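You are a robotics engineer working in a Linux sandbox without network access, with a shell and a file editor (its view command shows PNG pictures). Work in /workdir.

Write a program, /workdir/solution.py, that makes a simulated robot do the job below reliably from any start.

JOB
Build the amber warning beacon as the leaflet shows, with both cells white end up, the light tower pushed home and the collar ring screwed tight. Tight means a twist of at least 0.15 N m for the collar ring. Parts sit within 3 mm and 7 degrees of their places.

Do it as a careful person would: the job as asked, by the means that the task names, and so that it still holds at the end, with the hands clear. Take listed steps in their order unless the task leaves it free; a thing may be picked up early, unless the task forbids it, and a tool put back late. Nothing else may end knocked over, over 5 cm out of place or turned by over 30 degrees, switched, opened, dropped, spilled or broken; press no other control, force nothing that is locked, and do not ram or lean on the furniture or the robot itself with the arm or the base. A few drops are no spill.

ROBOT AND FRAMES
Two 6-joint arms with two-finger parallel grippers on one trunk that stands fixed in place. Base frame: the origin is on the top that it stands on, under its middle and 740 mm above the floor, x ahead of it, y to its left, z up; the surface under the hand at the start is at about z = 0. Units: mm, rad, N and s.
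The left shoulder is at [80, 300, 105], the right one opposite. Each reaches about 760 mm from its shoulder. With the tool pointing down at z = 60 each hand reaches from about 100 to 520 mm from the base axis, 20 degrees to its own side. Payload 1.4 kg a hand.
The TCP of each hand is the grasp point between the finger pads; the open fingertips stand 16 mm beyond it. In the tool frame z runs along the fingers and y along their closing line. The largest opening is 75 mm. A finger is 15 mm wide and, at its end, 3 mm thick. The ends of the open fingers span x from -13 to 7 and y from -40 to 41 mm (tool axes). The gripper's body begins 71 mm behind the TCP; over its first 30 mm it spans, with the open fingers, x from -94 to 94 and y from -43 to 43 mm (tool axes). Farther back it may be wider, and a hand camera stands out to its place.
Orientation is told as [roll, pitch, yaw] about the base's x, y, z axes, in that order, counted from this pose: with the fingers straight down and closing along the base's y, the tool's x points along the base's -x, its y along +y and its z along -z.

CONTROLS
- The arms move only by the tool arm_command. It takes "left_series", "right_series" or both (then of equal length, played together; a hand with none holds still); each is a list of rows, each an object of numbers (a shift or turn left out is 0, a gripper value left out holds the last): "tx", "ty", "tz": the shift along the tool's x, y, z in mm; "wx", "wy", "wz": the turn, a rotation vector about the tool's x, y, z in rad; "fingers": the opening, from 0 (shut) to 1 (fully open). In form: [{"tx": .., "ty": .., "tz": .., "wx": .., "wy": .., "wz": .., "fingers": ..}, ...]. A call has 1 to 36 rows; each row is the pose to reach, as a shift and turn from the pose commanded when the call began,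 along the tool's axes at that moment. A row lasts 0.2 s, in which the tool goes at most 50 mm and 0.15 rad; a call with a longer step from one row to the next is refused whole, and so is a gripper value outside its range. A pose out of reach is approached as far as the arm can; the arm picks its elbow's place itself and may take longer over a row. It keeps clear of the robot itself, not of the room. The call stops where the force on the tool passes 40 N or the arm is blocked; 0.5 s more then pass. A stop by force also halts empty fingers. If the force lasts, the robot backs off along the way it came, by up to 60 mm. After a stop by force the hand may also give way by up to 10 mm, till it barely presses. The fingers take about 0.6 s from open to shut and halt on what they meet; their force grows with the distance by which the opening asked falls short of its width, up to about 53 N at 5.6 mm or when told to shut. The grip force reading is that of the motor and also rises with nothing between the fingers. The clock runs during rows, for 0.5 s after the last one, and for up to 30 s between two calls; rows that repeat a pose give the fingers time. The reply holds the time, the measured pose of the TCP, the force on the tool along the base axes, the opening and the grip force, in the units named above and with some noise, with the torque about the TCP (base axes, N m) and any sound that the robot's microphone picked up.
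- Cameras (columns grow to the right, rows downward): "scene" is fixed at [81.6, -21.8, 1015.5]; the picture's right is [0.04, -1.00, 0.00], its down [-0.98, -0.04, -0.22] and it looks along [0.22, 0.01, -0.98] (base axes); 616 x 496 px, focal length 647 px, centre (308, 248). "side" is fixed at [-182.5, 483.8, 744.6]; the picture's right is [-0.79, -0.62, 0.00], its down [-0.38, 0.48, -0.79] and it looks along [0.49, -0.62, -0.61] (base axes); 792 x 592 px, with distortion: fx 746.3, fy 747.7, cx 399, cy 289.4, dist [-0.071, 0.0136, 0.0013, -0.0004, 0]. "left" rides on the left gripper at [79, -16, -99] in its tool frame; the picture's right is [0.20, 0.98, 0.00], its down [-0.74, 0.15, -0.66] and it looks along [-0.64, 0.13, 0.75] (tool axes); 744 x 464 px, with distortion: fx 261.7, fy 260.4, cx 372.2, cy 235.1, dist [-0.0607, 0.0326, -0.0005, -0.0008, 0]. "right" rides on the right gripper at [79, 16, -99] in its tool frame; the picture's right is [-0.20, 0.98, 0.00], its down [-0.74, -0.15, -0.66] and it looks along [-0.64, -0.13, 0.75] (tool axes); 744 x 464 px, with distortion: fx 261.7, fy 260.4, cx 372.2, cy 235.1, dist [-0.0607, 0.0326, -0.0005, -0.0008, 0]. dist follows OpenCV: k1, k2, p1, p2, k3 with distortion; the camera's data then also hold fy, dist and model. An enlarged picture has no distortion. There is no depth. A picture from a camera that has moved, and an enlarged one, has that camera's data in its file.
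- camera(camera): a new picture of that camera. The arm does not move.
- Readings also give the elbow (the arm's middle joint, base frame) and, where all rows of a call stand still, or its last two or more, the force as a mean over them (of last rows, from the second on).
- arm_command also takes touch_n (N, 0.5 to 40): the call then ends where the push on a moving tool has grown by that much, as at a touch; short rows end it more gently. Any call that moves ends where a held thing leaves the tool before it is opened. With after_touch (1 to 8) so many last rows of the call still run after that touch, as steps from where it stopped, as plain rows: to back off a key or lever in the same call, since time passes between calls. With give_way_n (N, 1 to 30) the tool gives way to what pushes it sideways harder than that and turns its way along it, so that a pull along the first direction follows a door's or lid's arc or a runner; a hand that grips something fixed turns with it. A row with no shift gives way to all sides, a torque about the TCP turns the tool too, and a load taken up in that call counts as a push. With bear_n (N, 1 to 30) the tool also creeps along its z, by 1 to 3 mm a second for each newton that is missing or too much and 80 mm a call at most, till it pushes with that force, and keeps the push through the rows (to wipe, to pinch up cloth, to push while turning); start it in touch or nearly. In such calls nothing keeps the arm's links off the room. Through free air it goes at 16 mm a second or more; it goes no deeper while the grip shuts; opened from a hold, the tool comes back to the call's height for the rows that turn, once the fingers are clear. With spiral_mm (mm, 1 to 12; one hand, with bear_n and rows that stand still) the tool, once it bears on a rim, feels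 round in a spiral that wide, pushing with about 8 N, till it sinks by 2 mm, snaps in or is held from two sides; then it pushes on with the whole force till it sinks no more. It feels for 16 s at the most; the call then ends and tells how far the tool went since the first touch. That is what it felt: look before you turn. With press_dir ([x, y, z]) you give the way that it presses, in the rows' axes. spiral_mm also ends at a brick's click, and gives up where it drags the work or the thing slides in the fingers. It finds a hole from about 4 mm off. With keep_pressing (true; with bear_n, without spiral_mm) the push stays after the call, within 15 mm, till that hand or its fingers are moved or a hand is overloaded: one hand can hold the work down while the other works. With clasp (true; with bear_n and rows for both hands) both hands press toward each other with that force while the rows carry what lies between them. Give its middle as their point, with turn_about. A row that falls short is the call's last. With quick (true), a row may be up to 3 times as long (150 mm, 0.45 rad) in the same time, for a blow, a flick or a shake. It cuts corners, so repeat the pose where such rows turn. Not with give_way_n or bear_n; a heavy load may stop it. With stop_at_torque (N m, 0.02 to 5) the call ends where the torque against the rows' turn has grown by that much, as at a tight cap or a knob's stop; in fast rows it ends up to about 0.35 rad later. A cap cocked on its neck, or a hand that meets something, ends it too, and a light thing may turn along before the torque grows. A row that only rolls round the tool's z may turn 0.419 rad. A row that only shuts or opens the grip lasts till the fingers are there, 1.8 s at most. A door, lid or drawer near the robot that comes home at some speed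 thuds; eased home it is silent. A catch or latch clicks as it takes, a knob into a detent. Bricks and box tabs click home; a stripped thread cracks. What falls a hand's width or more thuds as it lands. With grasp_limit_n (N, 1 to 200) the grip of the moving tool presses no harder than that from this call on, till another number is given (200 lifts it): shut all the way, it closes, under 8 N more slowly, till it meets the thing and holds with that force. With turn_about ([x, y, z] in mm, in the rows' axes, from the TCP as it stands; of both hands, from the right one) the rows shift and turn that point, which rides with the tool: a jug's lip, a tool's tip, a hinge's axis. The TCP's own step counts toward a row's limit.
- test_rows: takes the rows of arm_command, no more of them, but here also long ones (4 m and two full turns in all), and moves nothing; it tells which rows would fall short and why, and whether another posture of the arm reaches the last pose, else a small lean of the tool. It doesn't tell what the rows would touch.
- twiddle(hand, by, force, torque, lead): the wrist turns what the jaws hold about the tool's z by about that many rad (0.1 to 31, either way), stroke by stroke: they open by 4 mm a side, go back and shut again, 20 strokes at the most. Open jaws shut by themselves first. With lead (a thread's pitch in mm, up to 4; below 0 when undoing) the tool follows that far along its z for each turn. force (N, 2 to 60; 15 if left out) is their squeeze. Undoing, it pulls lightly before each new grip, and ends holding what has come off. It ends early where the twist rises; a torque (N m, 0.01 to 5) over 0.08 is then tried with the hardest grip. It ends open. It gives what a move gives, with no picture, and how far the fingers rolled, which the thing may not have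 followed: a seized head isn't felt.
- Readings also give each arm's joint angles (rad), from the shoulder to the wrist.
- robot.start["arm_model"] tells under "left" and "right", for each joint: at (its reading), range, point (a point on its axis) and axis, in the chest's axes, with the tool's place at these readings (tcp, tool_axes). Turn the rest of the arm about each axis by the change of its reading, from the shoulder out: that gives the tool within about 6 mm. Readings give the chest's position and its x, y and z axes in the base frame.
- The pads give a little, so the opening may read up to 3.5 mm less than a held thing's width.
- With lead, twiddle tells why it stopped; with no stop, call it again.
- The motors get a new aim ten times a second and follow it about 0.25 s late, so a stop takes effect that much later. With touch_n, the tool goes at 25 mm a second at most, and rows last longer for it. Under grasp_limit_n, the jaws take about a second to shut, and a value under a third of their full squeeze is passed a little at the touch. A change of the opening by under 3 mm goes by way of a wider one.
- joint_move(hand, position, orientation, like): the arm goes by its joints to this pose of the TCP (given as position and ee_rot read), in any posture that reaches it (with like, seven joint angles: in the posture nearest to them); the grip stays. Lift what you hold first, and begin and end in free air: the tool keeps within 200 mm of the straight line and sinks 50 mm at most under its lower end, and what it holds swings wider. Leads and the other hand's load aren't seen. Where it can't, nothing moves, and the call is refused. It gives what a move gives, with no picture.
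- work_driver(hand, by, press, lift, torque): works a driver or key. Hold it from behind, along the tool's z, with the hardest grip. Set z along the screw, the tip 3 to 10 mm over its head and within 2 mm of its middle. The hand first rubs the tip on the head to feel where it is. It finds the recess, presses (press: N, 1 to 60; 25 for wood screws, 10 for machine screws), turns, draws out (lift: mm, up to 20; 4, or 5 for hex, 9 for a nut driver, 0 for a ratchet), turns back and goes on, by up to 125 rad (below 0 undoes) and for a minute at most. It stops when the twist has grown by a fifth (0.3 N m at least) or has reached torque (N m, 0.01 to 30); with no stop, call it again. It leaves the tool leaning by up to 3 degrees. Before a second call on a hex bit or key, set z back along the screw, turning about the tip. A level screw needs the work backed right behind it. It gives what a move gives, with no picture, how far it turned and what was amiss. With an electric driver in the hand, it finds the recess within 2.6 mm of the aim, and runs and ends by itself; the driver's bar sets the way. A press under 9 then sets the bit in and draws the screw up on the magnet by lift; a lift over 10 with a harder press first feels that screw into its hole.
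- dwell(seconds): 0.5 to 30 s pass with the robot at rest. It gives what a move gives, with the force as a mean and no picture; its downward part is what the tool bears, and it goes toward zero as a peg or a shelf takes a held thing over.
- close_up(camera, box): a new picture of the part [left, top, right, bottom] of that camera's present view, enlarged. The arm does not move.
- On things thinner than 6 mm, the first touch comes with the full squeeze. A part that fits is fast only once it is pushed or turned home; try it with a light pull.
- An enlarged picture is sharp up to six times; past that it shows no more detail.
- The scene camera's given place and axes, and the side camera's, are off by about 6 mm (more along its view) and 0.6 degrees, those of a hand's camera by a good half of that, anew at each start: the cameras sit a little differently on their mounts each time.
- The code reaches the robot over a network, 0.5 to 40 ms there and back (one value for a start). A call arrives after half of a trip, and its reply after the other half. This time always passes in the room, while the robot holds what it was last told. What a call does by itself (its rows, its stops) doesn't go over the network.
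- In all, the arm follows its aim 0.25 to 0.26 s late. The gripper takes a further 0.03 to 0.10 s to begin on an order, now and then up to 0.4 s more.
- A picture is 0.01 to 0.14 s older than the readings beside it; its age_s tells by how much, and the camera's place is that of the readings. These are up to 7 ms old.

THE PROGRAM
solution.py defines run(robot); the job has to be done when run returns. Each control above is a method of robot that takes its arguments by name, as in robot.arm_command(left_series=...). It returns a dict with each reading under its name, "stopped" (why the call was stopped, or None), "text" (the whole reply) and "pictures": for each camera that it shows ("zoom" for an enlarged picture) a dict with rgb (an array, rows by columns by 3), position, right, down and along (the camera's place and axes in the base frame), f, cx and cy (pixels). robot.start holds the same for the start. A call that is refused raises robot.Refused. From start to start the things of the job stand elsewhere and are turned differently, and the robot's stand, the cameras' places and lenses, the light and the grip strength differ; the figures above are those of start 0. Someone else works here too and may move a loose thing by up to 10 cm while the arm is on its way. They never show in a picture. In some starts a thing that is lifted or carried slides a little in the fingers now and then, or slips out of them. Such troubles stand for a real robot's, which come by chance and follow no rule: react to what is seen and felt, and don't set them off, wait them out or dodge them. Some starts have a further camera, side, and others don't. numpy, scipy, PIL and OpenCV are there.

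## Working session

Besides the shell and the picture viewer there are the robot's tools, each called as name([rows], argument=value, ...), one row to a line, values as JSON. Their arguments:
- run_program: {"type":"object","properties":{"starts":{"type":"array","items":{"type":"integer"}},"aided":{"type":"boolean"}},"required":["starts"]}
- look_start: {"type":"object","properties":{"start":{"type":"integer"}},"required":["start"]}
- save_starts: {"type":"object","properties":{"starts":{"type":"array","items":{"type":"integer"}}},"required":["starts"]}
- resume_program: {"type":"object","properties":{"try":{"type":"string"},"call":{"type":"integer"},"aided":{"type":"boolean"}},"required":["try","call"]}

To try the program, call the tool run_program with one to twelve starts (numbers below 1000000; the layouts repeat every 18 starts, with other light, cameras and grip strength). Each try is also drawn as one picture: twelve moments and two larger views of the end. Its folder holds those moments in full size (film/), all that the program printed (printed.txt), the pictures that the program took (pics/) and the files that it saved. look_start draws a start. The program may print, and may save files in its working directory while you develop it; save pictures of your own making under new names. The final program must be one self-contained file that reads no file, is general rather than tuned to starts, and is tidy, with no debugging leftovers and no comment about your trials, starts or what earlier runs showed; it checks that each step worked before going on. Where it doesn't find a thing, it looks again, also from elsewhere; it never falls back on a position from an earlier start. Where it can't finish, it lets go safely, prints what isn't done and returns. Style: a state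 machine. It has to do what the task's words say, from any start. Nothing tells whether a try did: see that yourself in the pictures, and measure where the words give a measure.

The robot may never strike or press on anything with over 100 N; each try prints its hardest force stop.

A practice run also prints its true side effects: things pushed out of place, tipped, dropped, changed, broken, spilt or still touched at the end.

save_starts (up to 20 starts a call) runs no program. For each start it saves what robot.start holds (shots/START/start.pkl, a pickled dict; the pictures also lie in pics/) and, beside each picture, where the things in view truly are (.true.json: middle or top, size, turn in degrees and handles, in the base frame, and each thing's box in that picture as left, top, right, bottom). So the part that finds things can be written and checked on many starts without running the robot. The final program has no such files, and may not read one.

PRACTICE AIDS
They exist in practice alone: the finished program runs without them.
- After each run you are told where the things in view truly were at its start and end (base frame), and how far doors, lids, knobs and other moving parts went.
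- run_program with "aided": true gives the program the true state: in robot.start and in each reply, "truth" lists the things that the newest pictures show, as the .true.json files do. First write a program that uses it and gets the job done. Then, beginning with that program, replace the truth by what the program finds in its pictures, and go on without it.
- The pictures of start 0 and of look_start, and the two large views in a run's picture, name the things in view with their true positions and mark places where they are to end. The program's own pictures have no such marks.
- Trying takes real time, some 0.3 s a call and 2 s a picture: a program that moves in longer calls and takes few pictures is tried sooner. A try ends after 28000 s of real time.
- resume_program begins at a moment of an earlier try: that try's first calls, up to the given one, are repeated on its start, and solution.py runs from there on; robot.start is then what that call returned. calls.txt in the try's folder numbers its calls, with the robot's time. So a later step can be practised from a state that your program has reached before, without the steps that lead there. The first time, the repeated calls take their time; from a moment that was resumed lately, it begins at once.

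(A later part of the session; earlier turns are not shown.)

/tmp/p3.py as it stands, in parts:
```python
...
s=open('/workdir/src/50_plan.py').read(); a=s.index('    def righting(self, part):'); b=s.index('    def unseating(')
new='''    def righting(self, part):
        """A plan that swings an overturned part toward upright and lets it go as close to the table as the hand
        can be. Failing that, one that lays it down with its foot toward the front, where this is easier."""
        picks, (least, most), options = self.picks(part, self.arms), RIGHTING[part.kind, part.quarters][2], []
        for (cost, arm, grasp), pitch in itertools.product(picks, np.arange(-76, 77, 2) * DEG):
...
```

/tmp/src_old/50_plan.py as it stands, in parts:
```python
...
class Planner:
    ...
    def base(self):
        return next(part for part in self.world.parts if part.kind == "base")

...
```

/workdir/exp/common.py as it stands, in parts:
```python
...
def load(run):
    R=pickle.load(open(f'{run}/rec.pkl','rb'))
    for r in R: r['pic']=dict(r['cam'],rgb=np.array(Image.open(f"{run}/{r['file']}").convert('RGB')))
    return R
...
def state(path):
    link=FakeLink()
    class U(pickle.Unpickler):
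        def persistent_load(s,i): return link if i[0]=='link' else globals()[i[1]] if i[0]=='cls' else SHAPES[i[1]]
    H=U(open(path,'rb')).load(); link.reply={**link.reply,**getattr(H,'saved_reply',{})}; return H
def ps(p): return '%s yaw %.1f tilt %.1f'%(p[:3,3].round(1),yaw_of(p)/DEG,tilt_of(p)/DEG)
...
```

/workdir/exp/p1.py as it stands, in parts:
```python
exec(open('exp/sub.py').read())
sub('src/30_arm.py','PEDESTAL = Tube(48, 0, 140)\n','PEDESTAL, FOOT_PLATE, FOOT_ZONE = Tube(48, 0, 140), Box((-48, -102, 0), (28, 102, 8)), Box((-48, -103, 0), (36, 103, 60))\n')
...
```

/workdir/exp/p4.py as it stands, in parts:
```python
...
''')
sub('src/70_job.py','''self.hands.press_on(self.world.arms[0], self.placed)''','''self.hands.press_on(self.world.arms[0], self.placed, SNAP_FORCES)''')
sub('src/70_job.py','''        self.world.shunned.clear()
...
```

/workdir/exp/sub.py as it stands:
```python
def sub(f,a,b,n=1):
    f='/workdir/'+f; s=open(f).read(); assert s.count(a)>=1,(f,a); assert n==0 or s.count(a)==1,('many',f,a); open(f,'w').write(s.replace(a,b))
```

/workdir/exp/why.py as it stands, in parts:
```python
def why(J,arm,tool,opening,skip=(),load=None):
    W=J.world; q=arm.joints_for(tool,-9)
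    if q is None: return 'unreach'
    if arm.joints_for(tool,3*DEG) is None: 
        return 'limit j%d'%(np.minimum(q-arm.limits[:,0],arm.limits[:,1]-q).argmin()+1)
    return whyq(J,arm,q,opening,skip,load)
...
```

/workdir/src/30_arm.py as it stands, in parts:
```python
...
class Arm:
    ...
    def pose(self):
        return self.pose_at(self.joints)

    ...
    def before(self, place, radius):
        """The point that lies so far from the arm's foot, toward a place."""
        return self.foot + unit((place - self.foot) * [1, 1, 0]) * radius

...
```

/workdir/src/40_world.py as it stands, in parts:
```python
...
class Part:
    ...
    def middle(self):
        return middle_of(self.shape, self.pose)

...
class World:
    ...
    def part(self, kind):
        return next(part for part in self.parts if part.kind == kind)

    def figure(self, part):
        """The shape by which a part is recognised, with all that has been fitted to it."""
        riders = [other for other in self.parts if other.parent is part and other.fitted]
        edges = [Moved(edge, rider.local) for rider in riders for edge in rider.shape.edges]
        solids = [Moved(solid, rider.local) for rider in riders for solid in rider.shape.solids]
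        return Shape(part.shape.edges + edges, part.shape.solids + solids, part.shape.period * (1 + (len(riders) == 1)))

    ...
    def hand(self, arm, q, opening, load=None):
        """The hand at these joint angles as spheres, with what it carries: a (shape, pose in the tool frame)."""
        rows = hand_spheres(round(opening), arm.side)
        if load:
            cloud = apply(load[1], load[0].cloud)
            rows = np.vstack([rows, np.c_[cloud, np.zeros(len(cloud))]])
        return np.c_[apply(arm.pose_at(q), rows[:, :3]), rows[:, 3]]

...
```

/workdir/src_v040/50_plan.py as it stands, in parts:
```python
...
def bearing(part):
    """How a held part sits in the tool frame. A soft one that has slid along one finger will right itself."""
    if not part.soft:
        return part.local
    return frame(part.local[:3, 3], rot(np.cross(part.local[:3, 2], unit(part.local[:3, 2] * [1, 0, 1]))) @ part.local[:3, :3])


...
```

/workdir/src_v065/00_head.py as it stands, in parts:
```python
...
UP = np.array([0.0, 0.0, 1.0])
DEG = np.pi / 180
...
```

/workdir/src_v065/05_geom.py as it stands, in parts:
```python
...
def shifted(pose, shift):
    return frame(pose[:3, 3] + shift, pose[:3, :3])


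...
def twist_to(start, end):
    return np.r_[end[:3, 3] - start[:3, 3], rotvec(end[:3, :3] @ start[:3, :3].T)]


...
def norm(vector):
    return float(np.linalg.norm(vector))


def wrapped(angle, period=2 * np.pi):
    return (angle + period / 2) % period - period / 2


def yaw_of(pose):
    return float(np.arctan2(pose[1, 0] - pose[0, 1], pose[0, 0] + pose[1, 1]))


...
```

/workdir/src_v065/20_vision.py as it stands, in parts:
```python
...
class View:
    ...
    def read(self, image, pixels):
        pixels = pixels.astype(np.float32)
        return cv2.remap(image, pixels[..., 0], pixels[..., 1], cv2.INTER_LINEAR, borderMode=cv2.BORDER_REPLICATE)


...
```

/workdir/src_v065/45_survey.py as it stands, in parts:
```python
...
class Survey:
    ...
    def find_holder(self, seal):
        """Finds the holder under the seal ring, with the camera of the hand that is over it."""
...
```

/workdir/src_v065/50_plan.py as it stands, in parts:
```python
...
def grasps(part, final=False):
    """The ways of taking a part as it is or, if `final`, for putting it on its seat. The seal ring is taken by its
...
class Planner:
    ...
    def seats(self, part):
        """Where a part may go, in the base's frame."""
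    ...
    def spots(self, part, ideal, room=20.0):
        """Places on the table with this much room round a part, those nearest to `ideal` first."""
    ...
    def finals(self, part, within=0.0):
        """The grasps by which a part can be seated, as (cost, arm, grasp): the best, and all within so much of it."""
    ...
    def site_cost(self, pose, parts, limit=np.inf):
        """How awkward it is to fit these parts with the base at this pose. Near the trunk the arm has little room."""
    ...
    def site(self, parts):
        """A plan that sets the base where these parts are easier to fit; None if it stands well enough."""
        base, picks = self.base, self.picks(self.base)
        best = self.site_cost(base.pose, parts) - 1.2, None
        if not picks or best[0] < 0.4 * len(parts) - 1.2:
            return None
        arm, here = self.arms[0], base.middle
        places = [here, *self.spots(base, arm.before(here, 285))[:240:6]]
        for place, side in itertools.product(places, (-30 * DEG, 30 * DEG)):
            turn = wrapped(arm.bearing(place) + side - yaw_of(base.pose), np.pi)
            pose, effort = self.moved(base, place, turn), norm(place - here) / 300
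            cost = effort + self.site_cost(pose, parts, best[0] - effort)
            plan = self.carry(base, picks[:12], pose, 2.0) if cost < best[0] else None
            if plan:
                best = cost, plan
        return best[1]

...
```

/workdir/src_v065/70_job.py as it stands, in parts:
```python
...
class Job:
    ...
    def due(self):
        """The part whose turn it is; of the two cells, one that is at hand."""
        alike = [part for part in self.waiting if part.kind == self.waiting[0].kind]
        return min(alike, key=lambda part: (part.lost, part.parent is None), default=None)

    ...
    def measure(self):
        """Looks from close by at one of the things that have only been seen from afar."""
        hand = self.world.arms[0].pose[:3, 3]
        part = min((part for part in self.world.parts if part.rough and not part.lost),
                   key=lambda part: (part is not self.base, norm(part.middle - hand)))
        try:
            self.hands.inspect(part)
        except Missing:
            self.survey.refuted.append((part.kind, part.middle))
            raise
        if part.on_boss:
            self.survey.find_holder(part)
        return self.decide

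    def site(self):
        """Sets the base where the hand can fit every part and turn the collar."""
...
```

```bash
cd /workdir && D=runs/065_start216/my; python mont.py pics/m1.png 3 520 $D/207_cell.jpg $D/211_base_cell.jpg $D/217_base_cell.jpg $D/221_base_cell.jpg $D/238_base_cell.jpg $D/310_base_cell.jpg; cat src/20_vision.py; grep -n -A14 '^def cell_shape\|"cell"' src/12_parts.py | head -70
```

```text
# ---------------------------------------------------------------- pictures and fitting

RAY_STEPS = np.r_[np.arange(0.6, 6, 0.6), np.arange(6, 36, 1.2), np.arange(36, 108, 3.0), np.arange(108, 220, 6.0)]
TURN_STEP = 12 * DEG
CUE_WEIGHTS = np.array(list(CUES.values()), np.float32)


def camera_pose(picture):
    axes = np.array([picture["right"], picture["down"], picture["along"]], float).T
    return frame(picture["position"], orthonormal(axes))


class View:
    """A picture with the pose of its camera and the things, as (shape, pose), that may hide others in it."""

    def __init__(self, picture, pose=None, screens=()):
        self.rgb = picture["rgb"].astype(np.float32)
        self.logs = np.log(cv2.GaussianBlur(self.rgb, (0, 0), 1.0) + 12)
        self.size = np.array(self.rgb.shape[1::-1])
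        self.pose = camera_pose(picture) if pose is None else pose
        self.focal = np.array([picture["f"], picture.get("fy", picture["f"])], float)
        self.centre = np.array([picture["cx"], picture["cy"]], float) - 0.5
        self.dist = np.array(picture.get("dist", np.zeros(5)), float)
        self.screens = list(screens)

    @property
    def eye(self):
        return self.pose[:3, 3]

    def project(self, points):
        local = apply(inverse(self.pose), points)
        flat = np.clip(local[..., :2] / np.maximum(local[..., 2:], 1e-3), -3, 3)
        square = (flat ** 2).sum(-1, keepdims=True)
        return flat * (1 + self.dist[0] * square + self.dist[1] * square ** 2) * self.focal + self.centre

    def scale(self, point):
        """Pixels per mm at a point."""
        return self.focal[0] / max(apply(inverse(self.pose), point)[2], 1.0)

    def holds(self, pixels, margin=3):
        return ((pixels > margin) & (pixels < self.size - 1 - margin)).all(-1)

    def hidden(self, points, screens):
        rays = points[:, None] + RAY_STEPS[:, None] * unit(self.eye - points)[:, None]
        covered = np.zeros(len(points), bool)
        for shape, pose in screens:
            covered |= (shape.distance(apply(inverse(pose), rays)) < -0.12).any(1)
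        return covered

    def read(self, image, pixels):
        pixels = pixels.astype(np.float32)
        return cv2.remap(image, pixels[..., 0], pixels[..., 1], cv2.INTER_LINEAR, borderMode=cv2.BORDER_REPLICATE)


class Trace:
    """The points of a shape's edges that a view shows, with their places and normals in the picture."""

    def __init__(self, view, shape, pose, chosen=None):
        points, tangents, sides, keep = shape.sample(apply(inverse(pose), view.eye))
        points = apply(pose, points)
        if chosen is None:
            chosen = np.flatnonzero(keep)
            chosen = chosen[~view.hidden(points[chosen], [(shape, pose)] + view.screens)]
        self.chosen, self.points, self.cues = chosen, points[chosen], shape.cues[chosen]
        self.pixels = view.project(self.points)
        ahead = unit(view.project(self.points + 0.1 * tangents[chosen] @ pose[:3, :3].T) - self.pixels)
        inward = view.project(self.points + 0.1 * unit(sides[chosen]) @ pose[:3, :3].T) - self.pixels
        normals = ahead[:, ::-1] * [1, -1]
        self.normals = normals * np.sign((normals * inward).sum(1))[:, None]


def find_edges(view, trace, reach):
    """For each traced point: how far along its normal the picture's edge lies, and how strong that edge is."""
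    half = int(np.ceil(reach)) + 4
    offsets = np.arange(-half, half + 1)
    along = trace.normals[:, ::-1] * [1, -1]
    pixels = trace.pixels[:, None] + offsets[:, None] * trace.normals[:, None]
    colours = np.mean([view.read(view.rgb, pixels + k * along[:, None]) for k in (-2, -1, 0, 1, 2)], 0)
    signal = (np.log(colours + 12) * CUE_WEIGHTS[trace.cues][:, None]).sum(-1)
    rise = 3 * ndimage.gaussian_filter1d(signal, 1.2, axis=1, order=1, mode="nearest")
    peaks = (rise >= np.roll(rise, 1, 1)) & (rise >= np.roll(rise, -1, 1)) & (np.abs(offsets) <= half - 4)
    merit = np.where(peaks, np.tanh(rise / 0.4), -1) * np.exp(-(offsets / reach) ** 2)
    best, rows = merit.argmax(1).clip(4, 2 * half - 4), np.arange(len(merit))
    window = colours[rows[:, None], best[:, None] + np.arange(-4, 5)]
    step = window[:, 6] - window[:, 2]
    slopes = np.maximum((np.diff(window, axis=1) * step[:, None]).sum(-1), 0) ** 2
    slopes *= [0.2, 0.8, 1, 1, 1, 1, 0.8, 0.2]
    fine = (slopes * np.arange(-3.5, 4)).sum(1) / np.maximum(slopes.sum(1), 1e-6)
    strength = np.where(merit[rows, best] > 0, rise[rows, best], 0) * view.holds(trace.pixels)
    return offsets[best] + fine, strength


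class Fit:
    """A fitted pose, the share of edge points that were met, and the pose's information matrix."""

    def __init__(self, pose, quality=0.0, count=0, information=None):
        self.pose, self.quality, self.count = pose, quality, count
        self.information = np.zeros((6, 6)) if information is None else information


def fit(view, shape, pose, spread, reach=2.0):
    """Draws a shape's edges onto those of the picture. `spread` tells how well the pose is known: six
    deviations (shift and turn, base axes) or their covariance; `reach` is the first search range in mm."""
    spread = np.asarray(spread, float)
    prior = np.diag(1 / spread ** 2) if spread.ndim == 1 else np.linalg.inv(spread)
    if not shape.period:
        prior[3:, 3:] += 1e6 * np.outer(pose[:3, 2], pose[:3, 2])
    scale, start, chosen = view.scale(pose[:3, 3]), pose, None
    ranges = np.geomspace(max(reach * scale, 2.5), max(0.3 * scale, 2.0), 7)
    for turn, span in enumerate(ranges):
        trace = Trace(view, shape, pose, None if turn in (0, 3) else chosen)
        chosen = trace.chosen
        if len(chosen) < 8:
            return Fit(start)
        gaps, strength = find_edges(view, trace, span)
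        arms = trace.points - pose[:3, 3]
        moves = [np.broadcast_to(axis, arms.shape) for axis in np.eye(3)] + [np.cross(axis, arms) for axis in np.eye(3)]
        jacobian = np.stack([((view.project(trace.points + 1e-3 * move) - trace.pixels) * trace.normals).sum(1) / 1e-3
                             for move in moves], 1)
        trust = np.clip((strength - 0.05) / 0.25, 0, 1)
        twist, drift = np.zeros(6), twist_to(start, pose)
        for width in np.geomspace(span, max(span / 4, 0.9), 5):
            weights = trust / (1 + ((gaps - jacobian @ twist) / width) ** 2) ** 2 / (2 * width) ** 2
            information = (jacobian.T * weights) @ jacobian
            twist = np.linalg.solve(information + prior, (jacobian.T * weights) @ gaps - prior @ drift)
        pose = nudged(pose, twist)
    met = (np.abs(gaps - jacobian @ twist) < max(0.22 * scale, 1.2)) & (strength > 0.12)
    shown = view.holds(trace.pixels)
    return Fit(pose, met.sum() / max(shown.sum(), 0.5 * len(shown), 24), int(met.sum()), information)


def search(view, shape, pose, radius, grain=1.5):
    """Slides a shape over the picture, by up to `radius` mm on the level; gives the best few (score, pose)."""
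    trace = Trace(view, shape, pose)
    if len(trace.chosen) < 8:
        return [(-1.0, pose)]
    centre = trace.points.mean(0)
    scale = view.scale(centre)
    gap = max(grain * scale * 0.8, 1.0)
    steps = np.arange(-np.ceil(radius / grain), np.ceil(radius / grain) + 1) * grain
    shifts = np.array([(x, y, 0) for x in steps for y in steps if np.hypot(x, y) <= radius + 1e-6])
    slides = view.project(centre + shifts) - view.project(centre)
    some = slice(None, None, max(1, len(trace.chosen) // 110))
    pixels, normals = trace.pixels[some] + slides[:, None], gap * trace.normals[some]
    contrast = view.read(view.logs, pixels + normals) - view.read(view.logs, pixels - normals)
    scores = (np.tanh((contrast * CUE_WEIGHTS[trace.cues[some]]).sum(-1) / 0.5) * view.holds(pixels)).mean(1)
    peaks = []
    while len(peaks) < 3 and scores.max() > -1:
        best = shifts[scores.argmax()]
        peaks.append((float(scores.max()), shifted(pose, best)))
        scores[np.linalg.norm(shifts - best, axis=1) < 2.1 * grain] = -1
    return peaks


def find(view, shape, pose, doubt):
    """Searches for a shape as far from `pose` as the covariance `doubt` allows, and fits it."""
    radius = 3 * np.sqrt(max(doubt[0, 0], doubt[1, 1]))
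    period = 2 * np.pi if quarters_of(pose) == 1 else shape.period
    counts = np.minimum([2, 2, 3] * np.sqrt(np.diag(doubt)[3:]), [0.5, 0.5, period / 2]) // TURN_STEP
    rolls, pitches, yaws = (np.arange(-count, count + 1) * TURN_STEP for count in counts)
    turns = {*itertools.product(rolls, pitches, [0.0]), *itertools.product([0.0], [0.0], yaws)}
    deeper = 0.08 * (pose[:3, 3] - view.eye)
    depths = 2 * np.sqrt(doubt[2, 2]) // norm(deeper)
    guesses = [nudged(pose, np.r_[k * deeper, turn]) for turn in sorted(turns) for k in np.arange(-depths, depths + 1)]
    found = [peak for guess in guesses for peak in search(view, shape, guess, radius, np.clip(radius / 10, 0.8, 2.5))]
    guesses = [guess for _, guess in sorted(found, key=first, reverse=True)[:1 + int(min(radius / 4, 4))]] + [pose]
    guesses = [fit(view, shape, guess, doubt, np.clip(radius / 5, 1.5, 3)).pose for guess in guesses]
    results = [fit(view, shape, guess, doubt, 1.0) for guess in guesses]
    return max(results, key=lambda result: result.quality * result.count)


8:SEAT_HEIGHTS = {"cell": WELL_FLOOR, "board": 66.0, "tower": 66.0 + SOCKET_TOP,
9-                "seal": 46.0, "lens": 50.0, "collar": 41.5}
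10-
11-
12-def base_shape():
13-    edges = [Rim(29.75, 0, "dark", "up", "near"), Rim(29.75, 7.65, "dark", "in", "far"),
14-             Flank((29.75, 0), (29.75, 7.65), "dark"), Rim(27.2, 7.65, "yellow", "up", "near"),
15-             Flank((27.3, 15), (27.3, 32), "yellow"), Rim(24.65, 33, "yellow", "out", "near"),
16-             Flank((24.9, 38), (24.9, 43), "dark"), Rim(24.8, 44, "dark", "in", "far"),
17-             Rim(20.05, NECK_TOP, "dark", "in", "far"), Rim(20.05, NECK_TOP, "faint", "down", "near")]
18-    solids = [Tube(29.75, 0, 7.65), Tube(27.2, 0, 32.7), Tube(24.65, 0, 44), Tube(20.05, 0, NECK_TOP - 0.8)]
19-    for k in (-1, 1):
20-        well, post = (k * WELL_X, 0), (0, k * POST_Y)
21-        edges += [Rim(8.5, NECK_TOP, "faint", "in", "near", well, seen=ASLANT),
22-                  Rim(8.15, NECK_TOP - 0.8, "faint", "in", "far", well, seen=ASLANT),
--
31:def cell_shape():
32-    return Shape([Rim(7.5, 0, "blue", "up", "near", seen=ABOVE), Flank((7.5, 0), (7.5, 18.1), "blue"),
33-                  Rim(7.75, 18.1, "blue", "down", "near"), Flank((7.75, 18.1), (7.75, 25.5), "white"),
34-                  Rim(7.55, 25.5, "white", "in", "far"), Rim(4.32, 25.5, "dark"), Rim(3.03, 26.6, "dark", "out"),
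35-                  Rim(7.5, 0, "blue", "in", "far"), Rim(7.65, 25.3, "white", "down", "near", seen=BELOW)],
36-                 [Tube(7.5, 0, 25.5), Tube(2.9, 0, 26.6)])
37-
38-
39-def board_shape():
40-    socket = (-8.48, -6.0, 1.3), (8.48, 6.0, SOCKET_TOP)
41-    edges = caps((18.55, -0.2), (18.55, 1.3), "white") + box_outline(*socket, "dark")
42-    for y in (-POST_Y, POST_Y):
43-        edges += [Rim(3.25, 1.3, "yellow", at=(0, y), seen=ABOVE),
44-                  Rim(2.3, 1.3, "yellow", "out", at=(0, y), seen=ABOVE),
45-                  Rim(2.3, -0.2, "dark", at=(0, y), seen=BELOW)]
--
94:SHAPES = {"base": base_shape(), "cell": cell_shape(), "board": board_shape(), "tower": tower_shape(),
95-          "seal": seal_shape(), "lens": lens_shape(), "collar": collar_shape(), "holder": holder_shape()}
96-# The ways in which things are laid out, and the further ways in which they may come to rest once they are disturbed.
97-POSTURES = {kind: [frame()] for kind in SHAPES} | {
98:    "cell": [frame(), tipped(90, 7.5)], "tower": [tipped(90, 6.65), tipped(90, 6.65, 90)],
99-    "seal": [frame(UP * 25), frame()]}
100:FALLEN = {"cell": [tipped(180, 26.6)], "board": [tipped(180, SOCKET_TOP)], "seal": [frame(UP * HOLDER_TOP)],
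101-          "lens": [tipped(94, 24.8), tipped(180, 62)], "collar": [tipped(90, 29.3), tipped(180, 19.5)]}
102-
103-
```

View /workdir/pics/m1.png

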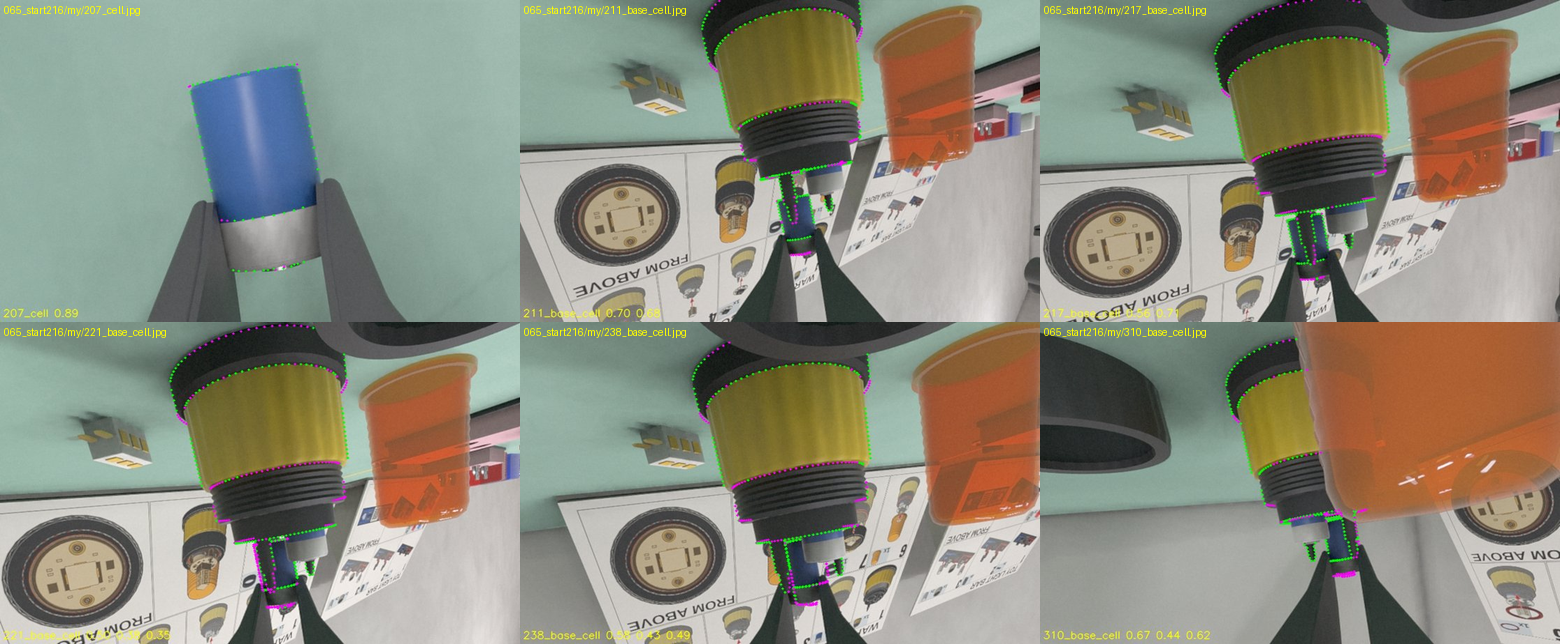

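```bash
cd /workdir && cat > exp/t216.py <<'EOF'
exec(open('/workdir/exp/common.py').read()); exec(open('/workdir/exp/why.py').read())
J=state('/workdir/runs/065_start216/state_167.pkl'); W=J.world; P=J.planner; cell=J.due
print('base',ps(W.base.pose),[(p.kind,p.middle.round()[:2].tolist()) for p in W.parts], 'taken',[p.local[:3,3] for p in W.parts if p.fitted])
print([(round(c,2),a.side,g.family) for c,a,g in P.finals(cell,4)][:12])
arm=W.arms[0]
for fam in ((0,-35),(0,-30),(0,-24)):
    g=next(g for g in grasps(cell,True) if g.family==fam)
    print(fam,[ (round(yaw_of(s)/DEG),why(J,arm,shifted(W.base.pose@s@g.local,UP*10),19.5,[cell])) for s in P.seats(cell) if why(J,arm,shifted(W.base.pose@s@g.local,UP*10),19.5,[cell])[:5] not in('unrea','limit')])
t=time.time(); parts=[p for p in J.waiting]; print('cost here',P.site_cost(W.base.pose,parts)); pl=P.site(parts); print(pl and ps(pl.spot),pl and P.site_cost(pl.spot,parts),time.time()-t)
EOF
python exp/t216.py
cat > exp/held.py <<'EOF'
exec(open('/workdir/exp/common.py').read())
R=collections.defaultdict(list)
for run in sorted(glob.glob('runs/0[456][2358]_start*')+glob.glob('runs/046_start*')):
    if not os.path.exists(run+'/rec.pkl') or int(run[5:8]) not in(42,43,46,58,62,65): continue
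    for r in pickle.load(open(run+'/rec.pkl','rb')):
        f=[f for f in r['fits'] if f['kind']==r['held']]
        if f: f=f[0]; R[r['held']].append((f['quality'],norm(twist_to(f['expected'],f['pose'])[:3]),run[5:],r['name']))
for k,v in R.items():
    q=np.array([x[0] for x in v]); d=np.array([x[1] for x in v])
    print(k,len(v),'q',np.percentile(q,[1,5,25,50,90]).round(2),'jumps>2:',(d>2).sum(),'of them q<.66',((d>2)&(q<.66)).sum(),'q<.45',(q<.45).sum())
    c=collections.Counter(x[2] for x in v if x[1]>2 and x[0]<.66); print('   ',dict(c))
EOF
python exp/held.py
```

```text
base [ 324.9 -180.8   -0. ] yaw -5.9 tilt 0.1 [('base', [325.0, -181.0]), ('cell', [316.0, -180.0]), ('cell', [72.0, 64.0]), ('board', [409.0, 109.0]), ('tower', [381.0, -210.0]), ('seal', [251.0, 40.0]), ('lens', [299.0, -104.0]), ('collar', [248.0, -211.0]), ('holder', [251.0, 42.0])] taken [array([-9.2,  0. , 38.5])]
[(np.float64(4.62), 'right', (1, 35)), (np.float64(4.92), 'right', (1, 30)), (np.float64(5.76), 'right', (1, 35)), (np.float64(5.76), 'right', (1, 35)), (np.float64(5.99), 'right', (1, 24)), (np.float64(6.05), 'right', (1, 30)), (np.float64(6.05), 'right', (1, 30)), (np.float64(6.89), 'right', (1, 35)), (np.float64(6.89), 'right', (1, 35)), (np.float64(7.12), 'right', (1, 24)), (np.float64(7.12), 'right', (1, 24)), (np.float64(7.19), 'right', (1, 30))]
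(0, -35) [(30, 'lens -5 cell -2'), (45, 'lens -3 cell -2'), (60, 'cell -3 lens -2'), (75, 'cell -2 base -1'), (165, 'cell -1 base 2'), (180, 'base -2 cell -1'), (-165, 'base -0 cell 1'), (-150, 'base -1 cell 2')]
(0, -30) [(45, 'lens -9 cell -4'), (60, 'lens -8 cell -4'), (75, 'cell -2 base -1'), (165, 'cell -2 base 2'), (180, 'base -2 cell -1'), (-165, 'base -0 cell -0'), (-150, 'base -1 cell 2')]
(0, -24) [(45, 'lens -9 holder -5'), (60, 'lens -10 cell -6'), (75, 'cell -2 base -1'), (165, 'cell -3 base 2'), (180, 'base -2 cell -1'), (-165, 'cell -1 base -1')]
cost here 6.046947682121185
None None 42.61676359176636
base 101 q [0.72 0.74 0.76 0.78 0.82] jumps>2: 0 of them q<.66 0 q<.45 0
    {}
cell 1388 q [0.46 0.66 0.73 0.76 0.91] jumps>2: 119 of them q<.66 18 q<.45 14
    {'046_start174': 1, '065_start213': 1, '065_start216': 16}
board 500 q [0.7  0.81 0.88 0.91 0.98] jumps>2: 18 of them q<.66 0 q<.45 4
    {}
tower 442 q [0.54 0.58 0.66 0.7  0.87] jumps>2: 130 of them q<.66 23 q<.45 0
    {'042_start160': 7, '043_start157': 1, '046_start171': 1, '046_start172': 1, '046_start175': 1, '046_start178': 2, '058_start183': 1, '058_start188': 2, '062_start196': 1, '062_start198': 1, '065_start207': 1, '065_start209': 2, '065_start214': 2}
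seal 385 q [0.78 0.81 0.88 0.93 0.97] jumps>2: 7 of them q<.66 0 q<.45 0
    {}
lens 596 q [0.7  0.75 0.82 0.86 0.92] jumps>2: 20 of them q<.66 0 q<.45 0
    {}
collar 609 q [0.73 0.74 0.78 0.91 0.98] jumps>2: 1 of them q<.66 0 q<.45 0
    {}
```

```bash
cd /workdir && for r in 042_start155 042_start160 046_start173 046_start178 058_start191 062_start196 065_start209 065_start214; do echo $r; grep -A2 "DIRECT cell" runs/$r/log.txt | grep "direct =>" | cut -c1-120; done; grep -h "direct => " runs/0{42,43,46,58,62,65}_start*/log.txt | grep -o "'[a-z]*', \[1, [0-9-]*\]" | sort | uniq -c; cat exp/dry_a.txt | cut -c1-250
```

```text
042_start155
[70 135s] direct => (np.float64(0.26), ('right', 0, 'skew 0', 3, False)) cpu 0.6
[103 169s] direct => (inf, None) cpu 0.5
[114 185s] direct => (inf, None) cpu 0.5
[135 208s] direct => (np.float64(4.48), ('left', [0, -35], 'skew 0', 3, False)) cpu 1.3
[145 228s] direct => (np.float64(1.49), ('left', [0, -35], 'skew 0', 3, False)) cpu 0.9
042_start160
[44 86s] direct => (np.float64(0.26), ('right', 0, 'skew 0', 3, False)) cpu 0.5
[53 128s] direct => (np.float64(5.91), ('left', [0, -24], 'skew 0', 7, False)) cpu 0.5
[63 146s] direct => (inf, None) cpu 0.8
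[88 172s] direct => (np.float64(1.62), ('left', [0, -35], 'skew 0', 3, False)) cpu 0.9
[98 182s] direct => (np.float64(2.85), ('left', [0, -35], 'skew 0', 3, False)) cpu 0.9
[210 302s] direct => (np.float64(1.73), ('right', 0, 'skew 0', 7, False)) cpu 1.4
046_start173
[66 146s] direct => (np.float64(0.3), ('right', 0, 'skew 0', 3, False)) cpu 1.3
[99 180s] direct => (inf, None) cpu 0.5
[118 209s] direct => (np.float64(5.04), ('left', [0, -35], 'skew 0', 3, False)) cpu 1.3
[128 231s] direct => (np.float64(2.04), ('left', [0, -35], 'skew 0', 3, False)) cpu 1.6
046_start178
[65 121s] direct => (np.float64(0.26), ('right', 0, 'skew 0', 3, False)) cpu 0.5
[115 199s] direct => (inf, None) cpu 1.1
[125 221s] direct => (inf, None) cpu 1.3
[149 247s] direct => (np.float64(1.86), ('left', [0, -35], 'skew 0', 3, False)) cpu 1.0
058_start191
[66 144s] direct => (np.float64(0.34), ('right', 0, 'skew 0', 3, False)) cpu 1.3
[108 186s] direct => (inf, None) cpu 0.4
[128 215s] direct => (np.float64(6.42), ('left', [0, -35], 'skew 13', 7, False)) cpu 2.2
[138 237s] direct => (np.float64(3.32), ('left', [0, -35], 'skew 13', 7, False)) cpu 1.6
062_start196
[44 97s] direct => (np.float64(0.27), ('right', 0, 'skew 0', 3, False)) cpu 1.4
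[76 161s] direct => (np.float64(6.11), ('left', [0, -35], 'skew 13', 3, False)) cpu 1.6
[86 184s] direct => (np.float64(3.19), ('left', [0, -35], 'skew 13', 3, False)) cpu 1.5
[104 206s] direct => (np.float64(1.9), ('left', [0, -35], 'skew 0', 3, False)) cpu 1.4
065_start209
[88 210s] direct => (np.float64(0.49), ('right', 0, 'skew 0', 3, False)) cpu 1.0
[120 251s] direct => (inf, None) cpu 1.0
[142 285s] direct => (np.float64(4.78), ('left', [0, -35], 'skew 0', 7, False)) cpu 1.0
[152 306s] direct => (np.float64(1.76), ('left', [0, -35], 'skew 0', 7, False)) cpu 1.2
[157 313s] direct => (np.float64(2.95), ('left', [0, -35], 'skew 0', 7, False)) cpu 1.2
[161 318s] direct => (np.float64(3.75), ('left', [0, -35], 'skew 13', 7, False)) cpu 1.3
065_start214
[46 89s] direct => (np.float64(0.26), ('right', 0, 'skew 0', 3, False)) cpu 0.6
[71 144s] direct => (inf, None) cpu 1.1
[81 166s] direct => (inf, None) cpu 1.2
[100 187s] direct => (np.float64(3.27), ('left', [0, -35], 'skew 0', 3, False)) cpu 0.8
      1 'left', [1, -35]
      1 'left', [1, 0]
      1 'left', [1, 35]
      1 'right', [1, -12]
      1 'right', [1, -24]
      1 'right', [1, -35]
     59 'right', [1, 0]
      3 'right', [1, 12]
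      1 'right', [1, 24]
      4 'right', [1, 30]
      3 'right', [1, 35]
0 2 cpu 32 base 340,-180,-6 base>340,-180 tower(1,12)>385,-240 tower(0,-35) |
2 2 cpu 41 base 280,-315,-33 base>280,-315 tower(1,-12)>340,-420 tower(0,-35) |
3 2 cpu 36 base 310,-165,58 base>310,-165 tower(0,-24) |
```

```bash
cd /workdir && cat > exp/p2.py <<'EOF'
exec(open('exp/sub.py').read())
sub('src/50_plan.py','''        for place, side in itertools.product(places, (-30 * DEG, 30 * DEG)):
            turn = wrapped(arm.bearing(place) + side - yaw_of(base.pose), np.pi)
''','''        for place, side in itertools.product(places, (-30 * DEG, 30 * DEG)):
            turn = wrapped(arm.bearing(place) + side - yaw_of(base.pose) + self.far_side, self.world.figure(base).period)
''') if False else None
sub('src/50_plan.py','''        arm, here = self.arms[0], base.middle
        places = [here, *self.spots(base, arm.before(here, 285))[:240:6]]
        for place, side in itertools.product(places, (-30 * DEG, 30 * DEG)):
            turn = wrapped(arm.bearing(place) + side - yaw_of(base.pose), np.pi)
''','''        arm, here, period = self.arms[0], base.middle, self.world.figure(base).period
        places = [here, *self.spots(base, arm.before(here, 285))[:240:6]]
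        for place, side, flip in itertools.product(places, (-30 * DEG, 30 * DEG), np.arange(0, period - 1, np.pi)):
            turn = wrapped(arm.bearing(place) + side + flip - yaw_of(base.pose), period)
''')
sub('src/70_job.py','''        """The part whose turn it is; of the two cells, one that is at hand."""''','''        """The part whose turn it is. Of the two cells, one that lies comes first, as it needs the nearer well."""''')
sub('src/70_job.py','(part.lost, part.parent is None), default=None)','(part.lost, part.parent is None, part.quarters != 1), default=None)')
sub('src/70_job.py','''        if part.on_boss:
            self.survey.find_holder(part)
        return self.decide
''','''        if part.on_boss:
            self.survey.find_holder(part)
        self.sited &= part.kind != "cell" or not part.quarters
        return self.decide
''')
EOF
python exp/p2.py; grep -n -A3 "^def wrapped\|^def quarters_of" src/*.py; python exp/t216.py | tail -2
```

```text
src/05_geom.py:53:def wrapped(angle, period=2 * np.pi):
src/05_geom.py-54-    return (angle + period / 2) % period - period / 2
src/05_geom.py-55-
src/05_geom.py-56-
--
src/05_geom.py:65:def quarters_of(pose):
src/05_geom.py-66-    """0 for a thing that stands, 1 for one that lies on its side, 2 for one that is upside down."""
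src/05_geom.py-67-    return round(tilt_of(pose) / (np.pi / 2))
src/05_geom.py-68-
cost here 6.046947682121185
[ 324.9 -180.8    0. ] yaw -125.8 tilt 0.0 3.546103944716617 109.75364947319031
```

```bash
cd /workdir && awk -F'[][ ]' '($2>=100 && $2<=112) || ($2>=440 && $2<=560)' runs/065_start208/log.txt | grep -v "   arm " | grep -v "look" | cut -c1-200 | head -80;  grep "look collar" runs/065_start208/log.txt | head -24 | cut -c1-170
```

```text
[101 139s] == MEASURE cell
[101 139s] INSPECT cell
[103 142s] == MEASURE cell
[103 142s] INSPECT collar
[107 150s] !! SETBACK measure the collar is not where it was expected | inspect:1989 < g:2669 < measure:2404 < g:2721
[107 150s] == RECOVER cell
[107 150s] STATE 107 site
[107 150s] == SITE cell
[107 150s] SITE 
[107 150s] site => ('right', [5.24, 0.0], 'skew 0', 0.0, '[ 220. -390.    0.] yaw 0.6 tilt 0.0') cpu 14.0
[107 150s] PICK right base 
[441 536s] scan scene cpu 28 found [('collar', 402, 137, 0.39)] lost []
[445 570s] == MEASURE collar
[445 570s] INSPECT collar
[451 586s] STATE 451 right
[451 586s] == RIGHT collar
[451 586s] RIGHTING collar
[451 586s] righting => ('right', [1.55, -0.77], 'skew 0', 0.0, '[219.3 -29.3   3.1] yaw 45.0 tilt 6.0') cpu 0.1
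[451 586s] PICK right collar 
[454 594s] !! SETBACK right the collar is not where it was expected | must_see:1967 < surround:2007 < pick:2021 < g:2669
[454 594s] == RECOVER collar
[454 594s] == MEASURE collar
[454 594s] INSPECT collar
[456 599s] STATE 456 right
[456 599s] == RIGHT collar
[456 599s] RIGHTING collar
[456 599s] righting => ('right', [1.56, -0.42], 'skew 0', 0.0, '[217.4 -27.4  11. ] yaw 45.8 tilt 22.0') cpu 0.2
[456 599s] PICK right collar 
[459 605s] !! SETBACK right the collar is not where it was expected | must_see:1967 < surround:2007 < pick:2021 < g:2669
[459 605s] == RECOVER collar
[460 607s] == MEASURE collar
[460 607s] INSPECT collar
[462 611s] STATE 462 right
[462 611s] == RIGHT collar
[462 611s] RIGHTING collar
[462 611s] righting => ('right', [1.57, -0.42], 'skew 0', 0.0, '[217.4 -27.4  11. ] yaw 44.9 tilt 22.0') cpu 0.2
[462 611s] PICK right collar 
[465 616s] !! SETBACK right the collar is not where it was expected | must_see:1967 < surround:2007 < pick:2021 < g:2669
[465 616s] == RECOVER collar
[466 618s] == MEASURE collar
[466 618s] INSPECT collar
[472 632s] !! SETBACK measure the collar is not where it was expected | inspect:1989 < g:2669 < measure:2404 < g:2721
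[472 632s] == RECOVER collar
[472 632s] STATE 472 search
[472 632s] == SEARCH collar
[480 632s] scan scene cpu 23 found [('collar', 402, 137, 0.36)] lost []
[484 661s] == MEASURE collar
[484 661s] INSPECT collar
[490 676s] !! SETBACK measure the collar is not where it was expected | inspect:1989 < g:2669 < measure:2404 < g:2721
[490 676s] == RECOVER collar
[490 676s] STATE 490 search
[490 676s] == SEARCH collar
[498 676s] scan scene cpu 23 found [] lost ['collar']
[508 706s] scan scene cpu 31 found [] lost ['collar']
[518 739s] scan scene cpu 30 found [] lost ['collar']
[529 772s] scan scene cpu 30 found [] lost ['collar']
[536 808s] scan side cpu 29 found [('collar', 468, -470, 0.71)] lost []
[537 808s] == MEASURE collar
[537 808s] INSPECT collar
[539 843s] STATE 539 fetch
[539 843s] == FETCH collar
[539 843s] DIRECT collar
[539 843s] direct => (np.float64(0.49), ('right', 0, 'skew 0', 1, False)) cpu 0.4
[539 843s] PICK right collar 
[551 856s] !! SETBACK fetch the fingers are not round the collar | surround:2017 < pick:2021 < g:2669 < carry_out:2472
[551 856s] == RECOVER collar
[552 858s] STATE 552 fetch
[552 858s] == FETCH collar
[552 858s] DIRECT collar
[552 858s] direct => (np.float64(0.72), ('right', -12, 'skew 0', 1, False)) cpu 0.4
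[552 858s] PICK right collar 
[105 147s] look collar q 0.37 n 56 moved [48.88  1.46 -2.05] [ 0.3  0.1 -0. ] sd [12.9 13.6  2.1] -> [ 587.7 -294.5   -2.1] yaw -0.0 tilt 0.3
[107 150s] look collar q 0.25 n 37 moved [19.82 28.41 -0.92] [ 0.2  0.1 -0. ] sd [13.  14.   2.3] -> [ 558.6 -267.6   -0.9] yaw -0.0 tilt 0.2
[447 574s] look collar q 0.17 n 30 moved [-10.95  14.84  -0.85] [-0.   0.1 -0. ] sd [13.3 12.3  1.7] -> [391.4 152.1  -0.9] yaw 90.6 tilt 0.1
[447 574s] look collar q 0.14 n 24 moved [-3.88 -4.44  0.01] [ 0.   0.1 -5.7] sd [13.3 12.3  1.7] -> [388.7 132.7  29.3] yaw 84.8 tilt 90.1
[447 574s] look collar q 0.10 n 18 moved [-7.02  2.2  -0.39] [ 0.   0.1 -0. ] sd [13.3 12.3  1.7] -> [395.3 139.4  19.1] yaw 7.4 tilt 179.9
[447 574s] look collar q 0.20 n 36 moved [ 1.7   0.97 -1.83] [-0.6 -3.9  0. ] sd [6. 6. 7.] -> [393.1 153.   -2.7] yaw 90.6 tilt 3.8
[447 574s] look collar q 0.18 n 32 moved [ 0.48  1.19 -2.19] [0.7 2.2 0. ] sd [4. 4. 4.] -> [390.7 150.4  -0.2] yaw 90.6 tilt 1.6
[449 579s] look collar q 0.10 n 18 moved [-22.77  -1.88  -0.46] [-0.2 -0.   0. ] sd [13.6 12.6  1.8] -> [379.6 135.4  -0.5] yaw 90.6 tilt 0.2
[449 579s] look collar q 0.22 n 32 moved [ 10.2  -12.71   0.18] [ 0.  -0.1 -1.1] sd [13.6 12.6  1.8] -> [402.8 124.4  29.5] yaw 89.4 tilt 89.9
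[449 579s] look collar q 0.11 n 21 moved [-21.91   1.26  -0.42] [ 0.1  0.1 -0. ] sd [13.6 12.6  1.8] -> [380.4 138.5  19.1] yaw 73.6 tilt 179.8
[449 579s] look collar q 0.34 n 49 moved [-4.8  -3.01  3.12] [-24.   -3.1  -0.6] sd [6. 6. 7.] -> [398.  121.4  32.6] yaw 65.6 tilt 86.6
[451 586s] look collar q 0.16 n 29 moved [-5.13  2.28  0.18] [ 0.1 -0.4  0. ] sd [14.4 13.4  2. ] -> [397.2 139.5   0.2] yaw 89.4 tilt 0.4
[451 586s] look collar q 0.62 n 59 moved [-44.14 -24.61  -0.71] [ -2.   -1.9 -89.9] sd [14.4 13.4  2. ] -> [348.5 112.7  28.6] yaw -0.5 tilt 87.5
[451 586s] look collar q 0.19 n 35 moved [-4.46  2.57 -0.87] [-0.2 -0.3  0. ] sd [14.4 13.4  2. ] -> [397.9 139.8  18.6] yaw 12.7 tilt 179.6
[451 586s] look collar q 0.63 n 62 moved [  9.67  -0.58 -10.39] [ 0.1 24.  -1. ] sd [6. 6. 7.] -> [358.1 112.1  18.2] yaw -24.4 tilt 87.4
[451 586s] look collar q 0.62 n 59 moved [-0.63 -0.04 -0.97] [-0. -0. -0.] sd [4. 4. 4.] -> [348.6 112.7  28.4] yaw -24.4 tilt 87.4
[453 594s] look collar q 0.08 n 14 moved [ 8.82 -2.15 -0.25] [ 0.1 -0.   0. ] sd [3.  1.8 1.7] -> [357.3 111.3  29.1] yaw -1.3 tilt 89.9
[453 594s] look collar q 0.20 n 35 moved [ 7.64  7.2  -0.13] [-15.6  11.8  -1.9] sd [4. 4. 4.] -> [365.  118.5  28.9] yaw -13.1 tilt 73.9
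[454 594s] look collar q 0.15 n 27 moved [16.16 -1.01  0.53] [-0.2  0.   1.3] sd [5.8 5.3 1.9] -> [364.7 112.5  29.8] yaw -0.1 tilt 89.5
[454 594s] look collar q 0.19 n 33 moved [ 0.26  6.49 -0.91] [-15.   11.6  -3.1] sd [4. 4. 4.] -> [364.9 119.   28.9] yaw -13.1 tilt 74.3
[456 599s] look collar q 0.08 n 14 moved [ 29.82 -18.47  -0.13] [ 0.1 -0.  -0. ] sd [12.4 12.1  1.6] -> [378.1  85.3  -0.1] yaw -1.3 tilt 0.1
[456 599s] look collar q 0.18 n 31 moved [ 9.87  9.28 -0.84] [-0.1  0.  -9. ] sd [12.4 12.1  1.6] -> [358.4 122.7  28.5] yaw -10.3 tilt 89.9
[456 599s] look collar q 0.12 n 22 moved [15.08 34.63 -0.09] [ 0.  0. -0.] sd [12.4 12.1  1.6] -> [363.4 138.4  19.4] yaw 120.1 tilt 180.0
[456 599s] look collar q 0.62 n 91 moved [-0.82 -4.22  0.46] [ 25.2 -13.8   7.1] sd [6. 6. 7.] -> [357.6 118.5  28.9] yaw 11.2 tilt 116.3
```

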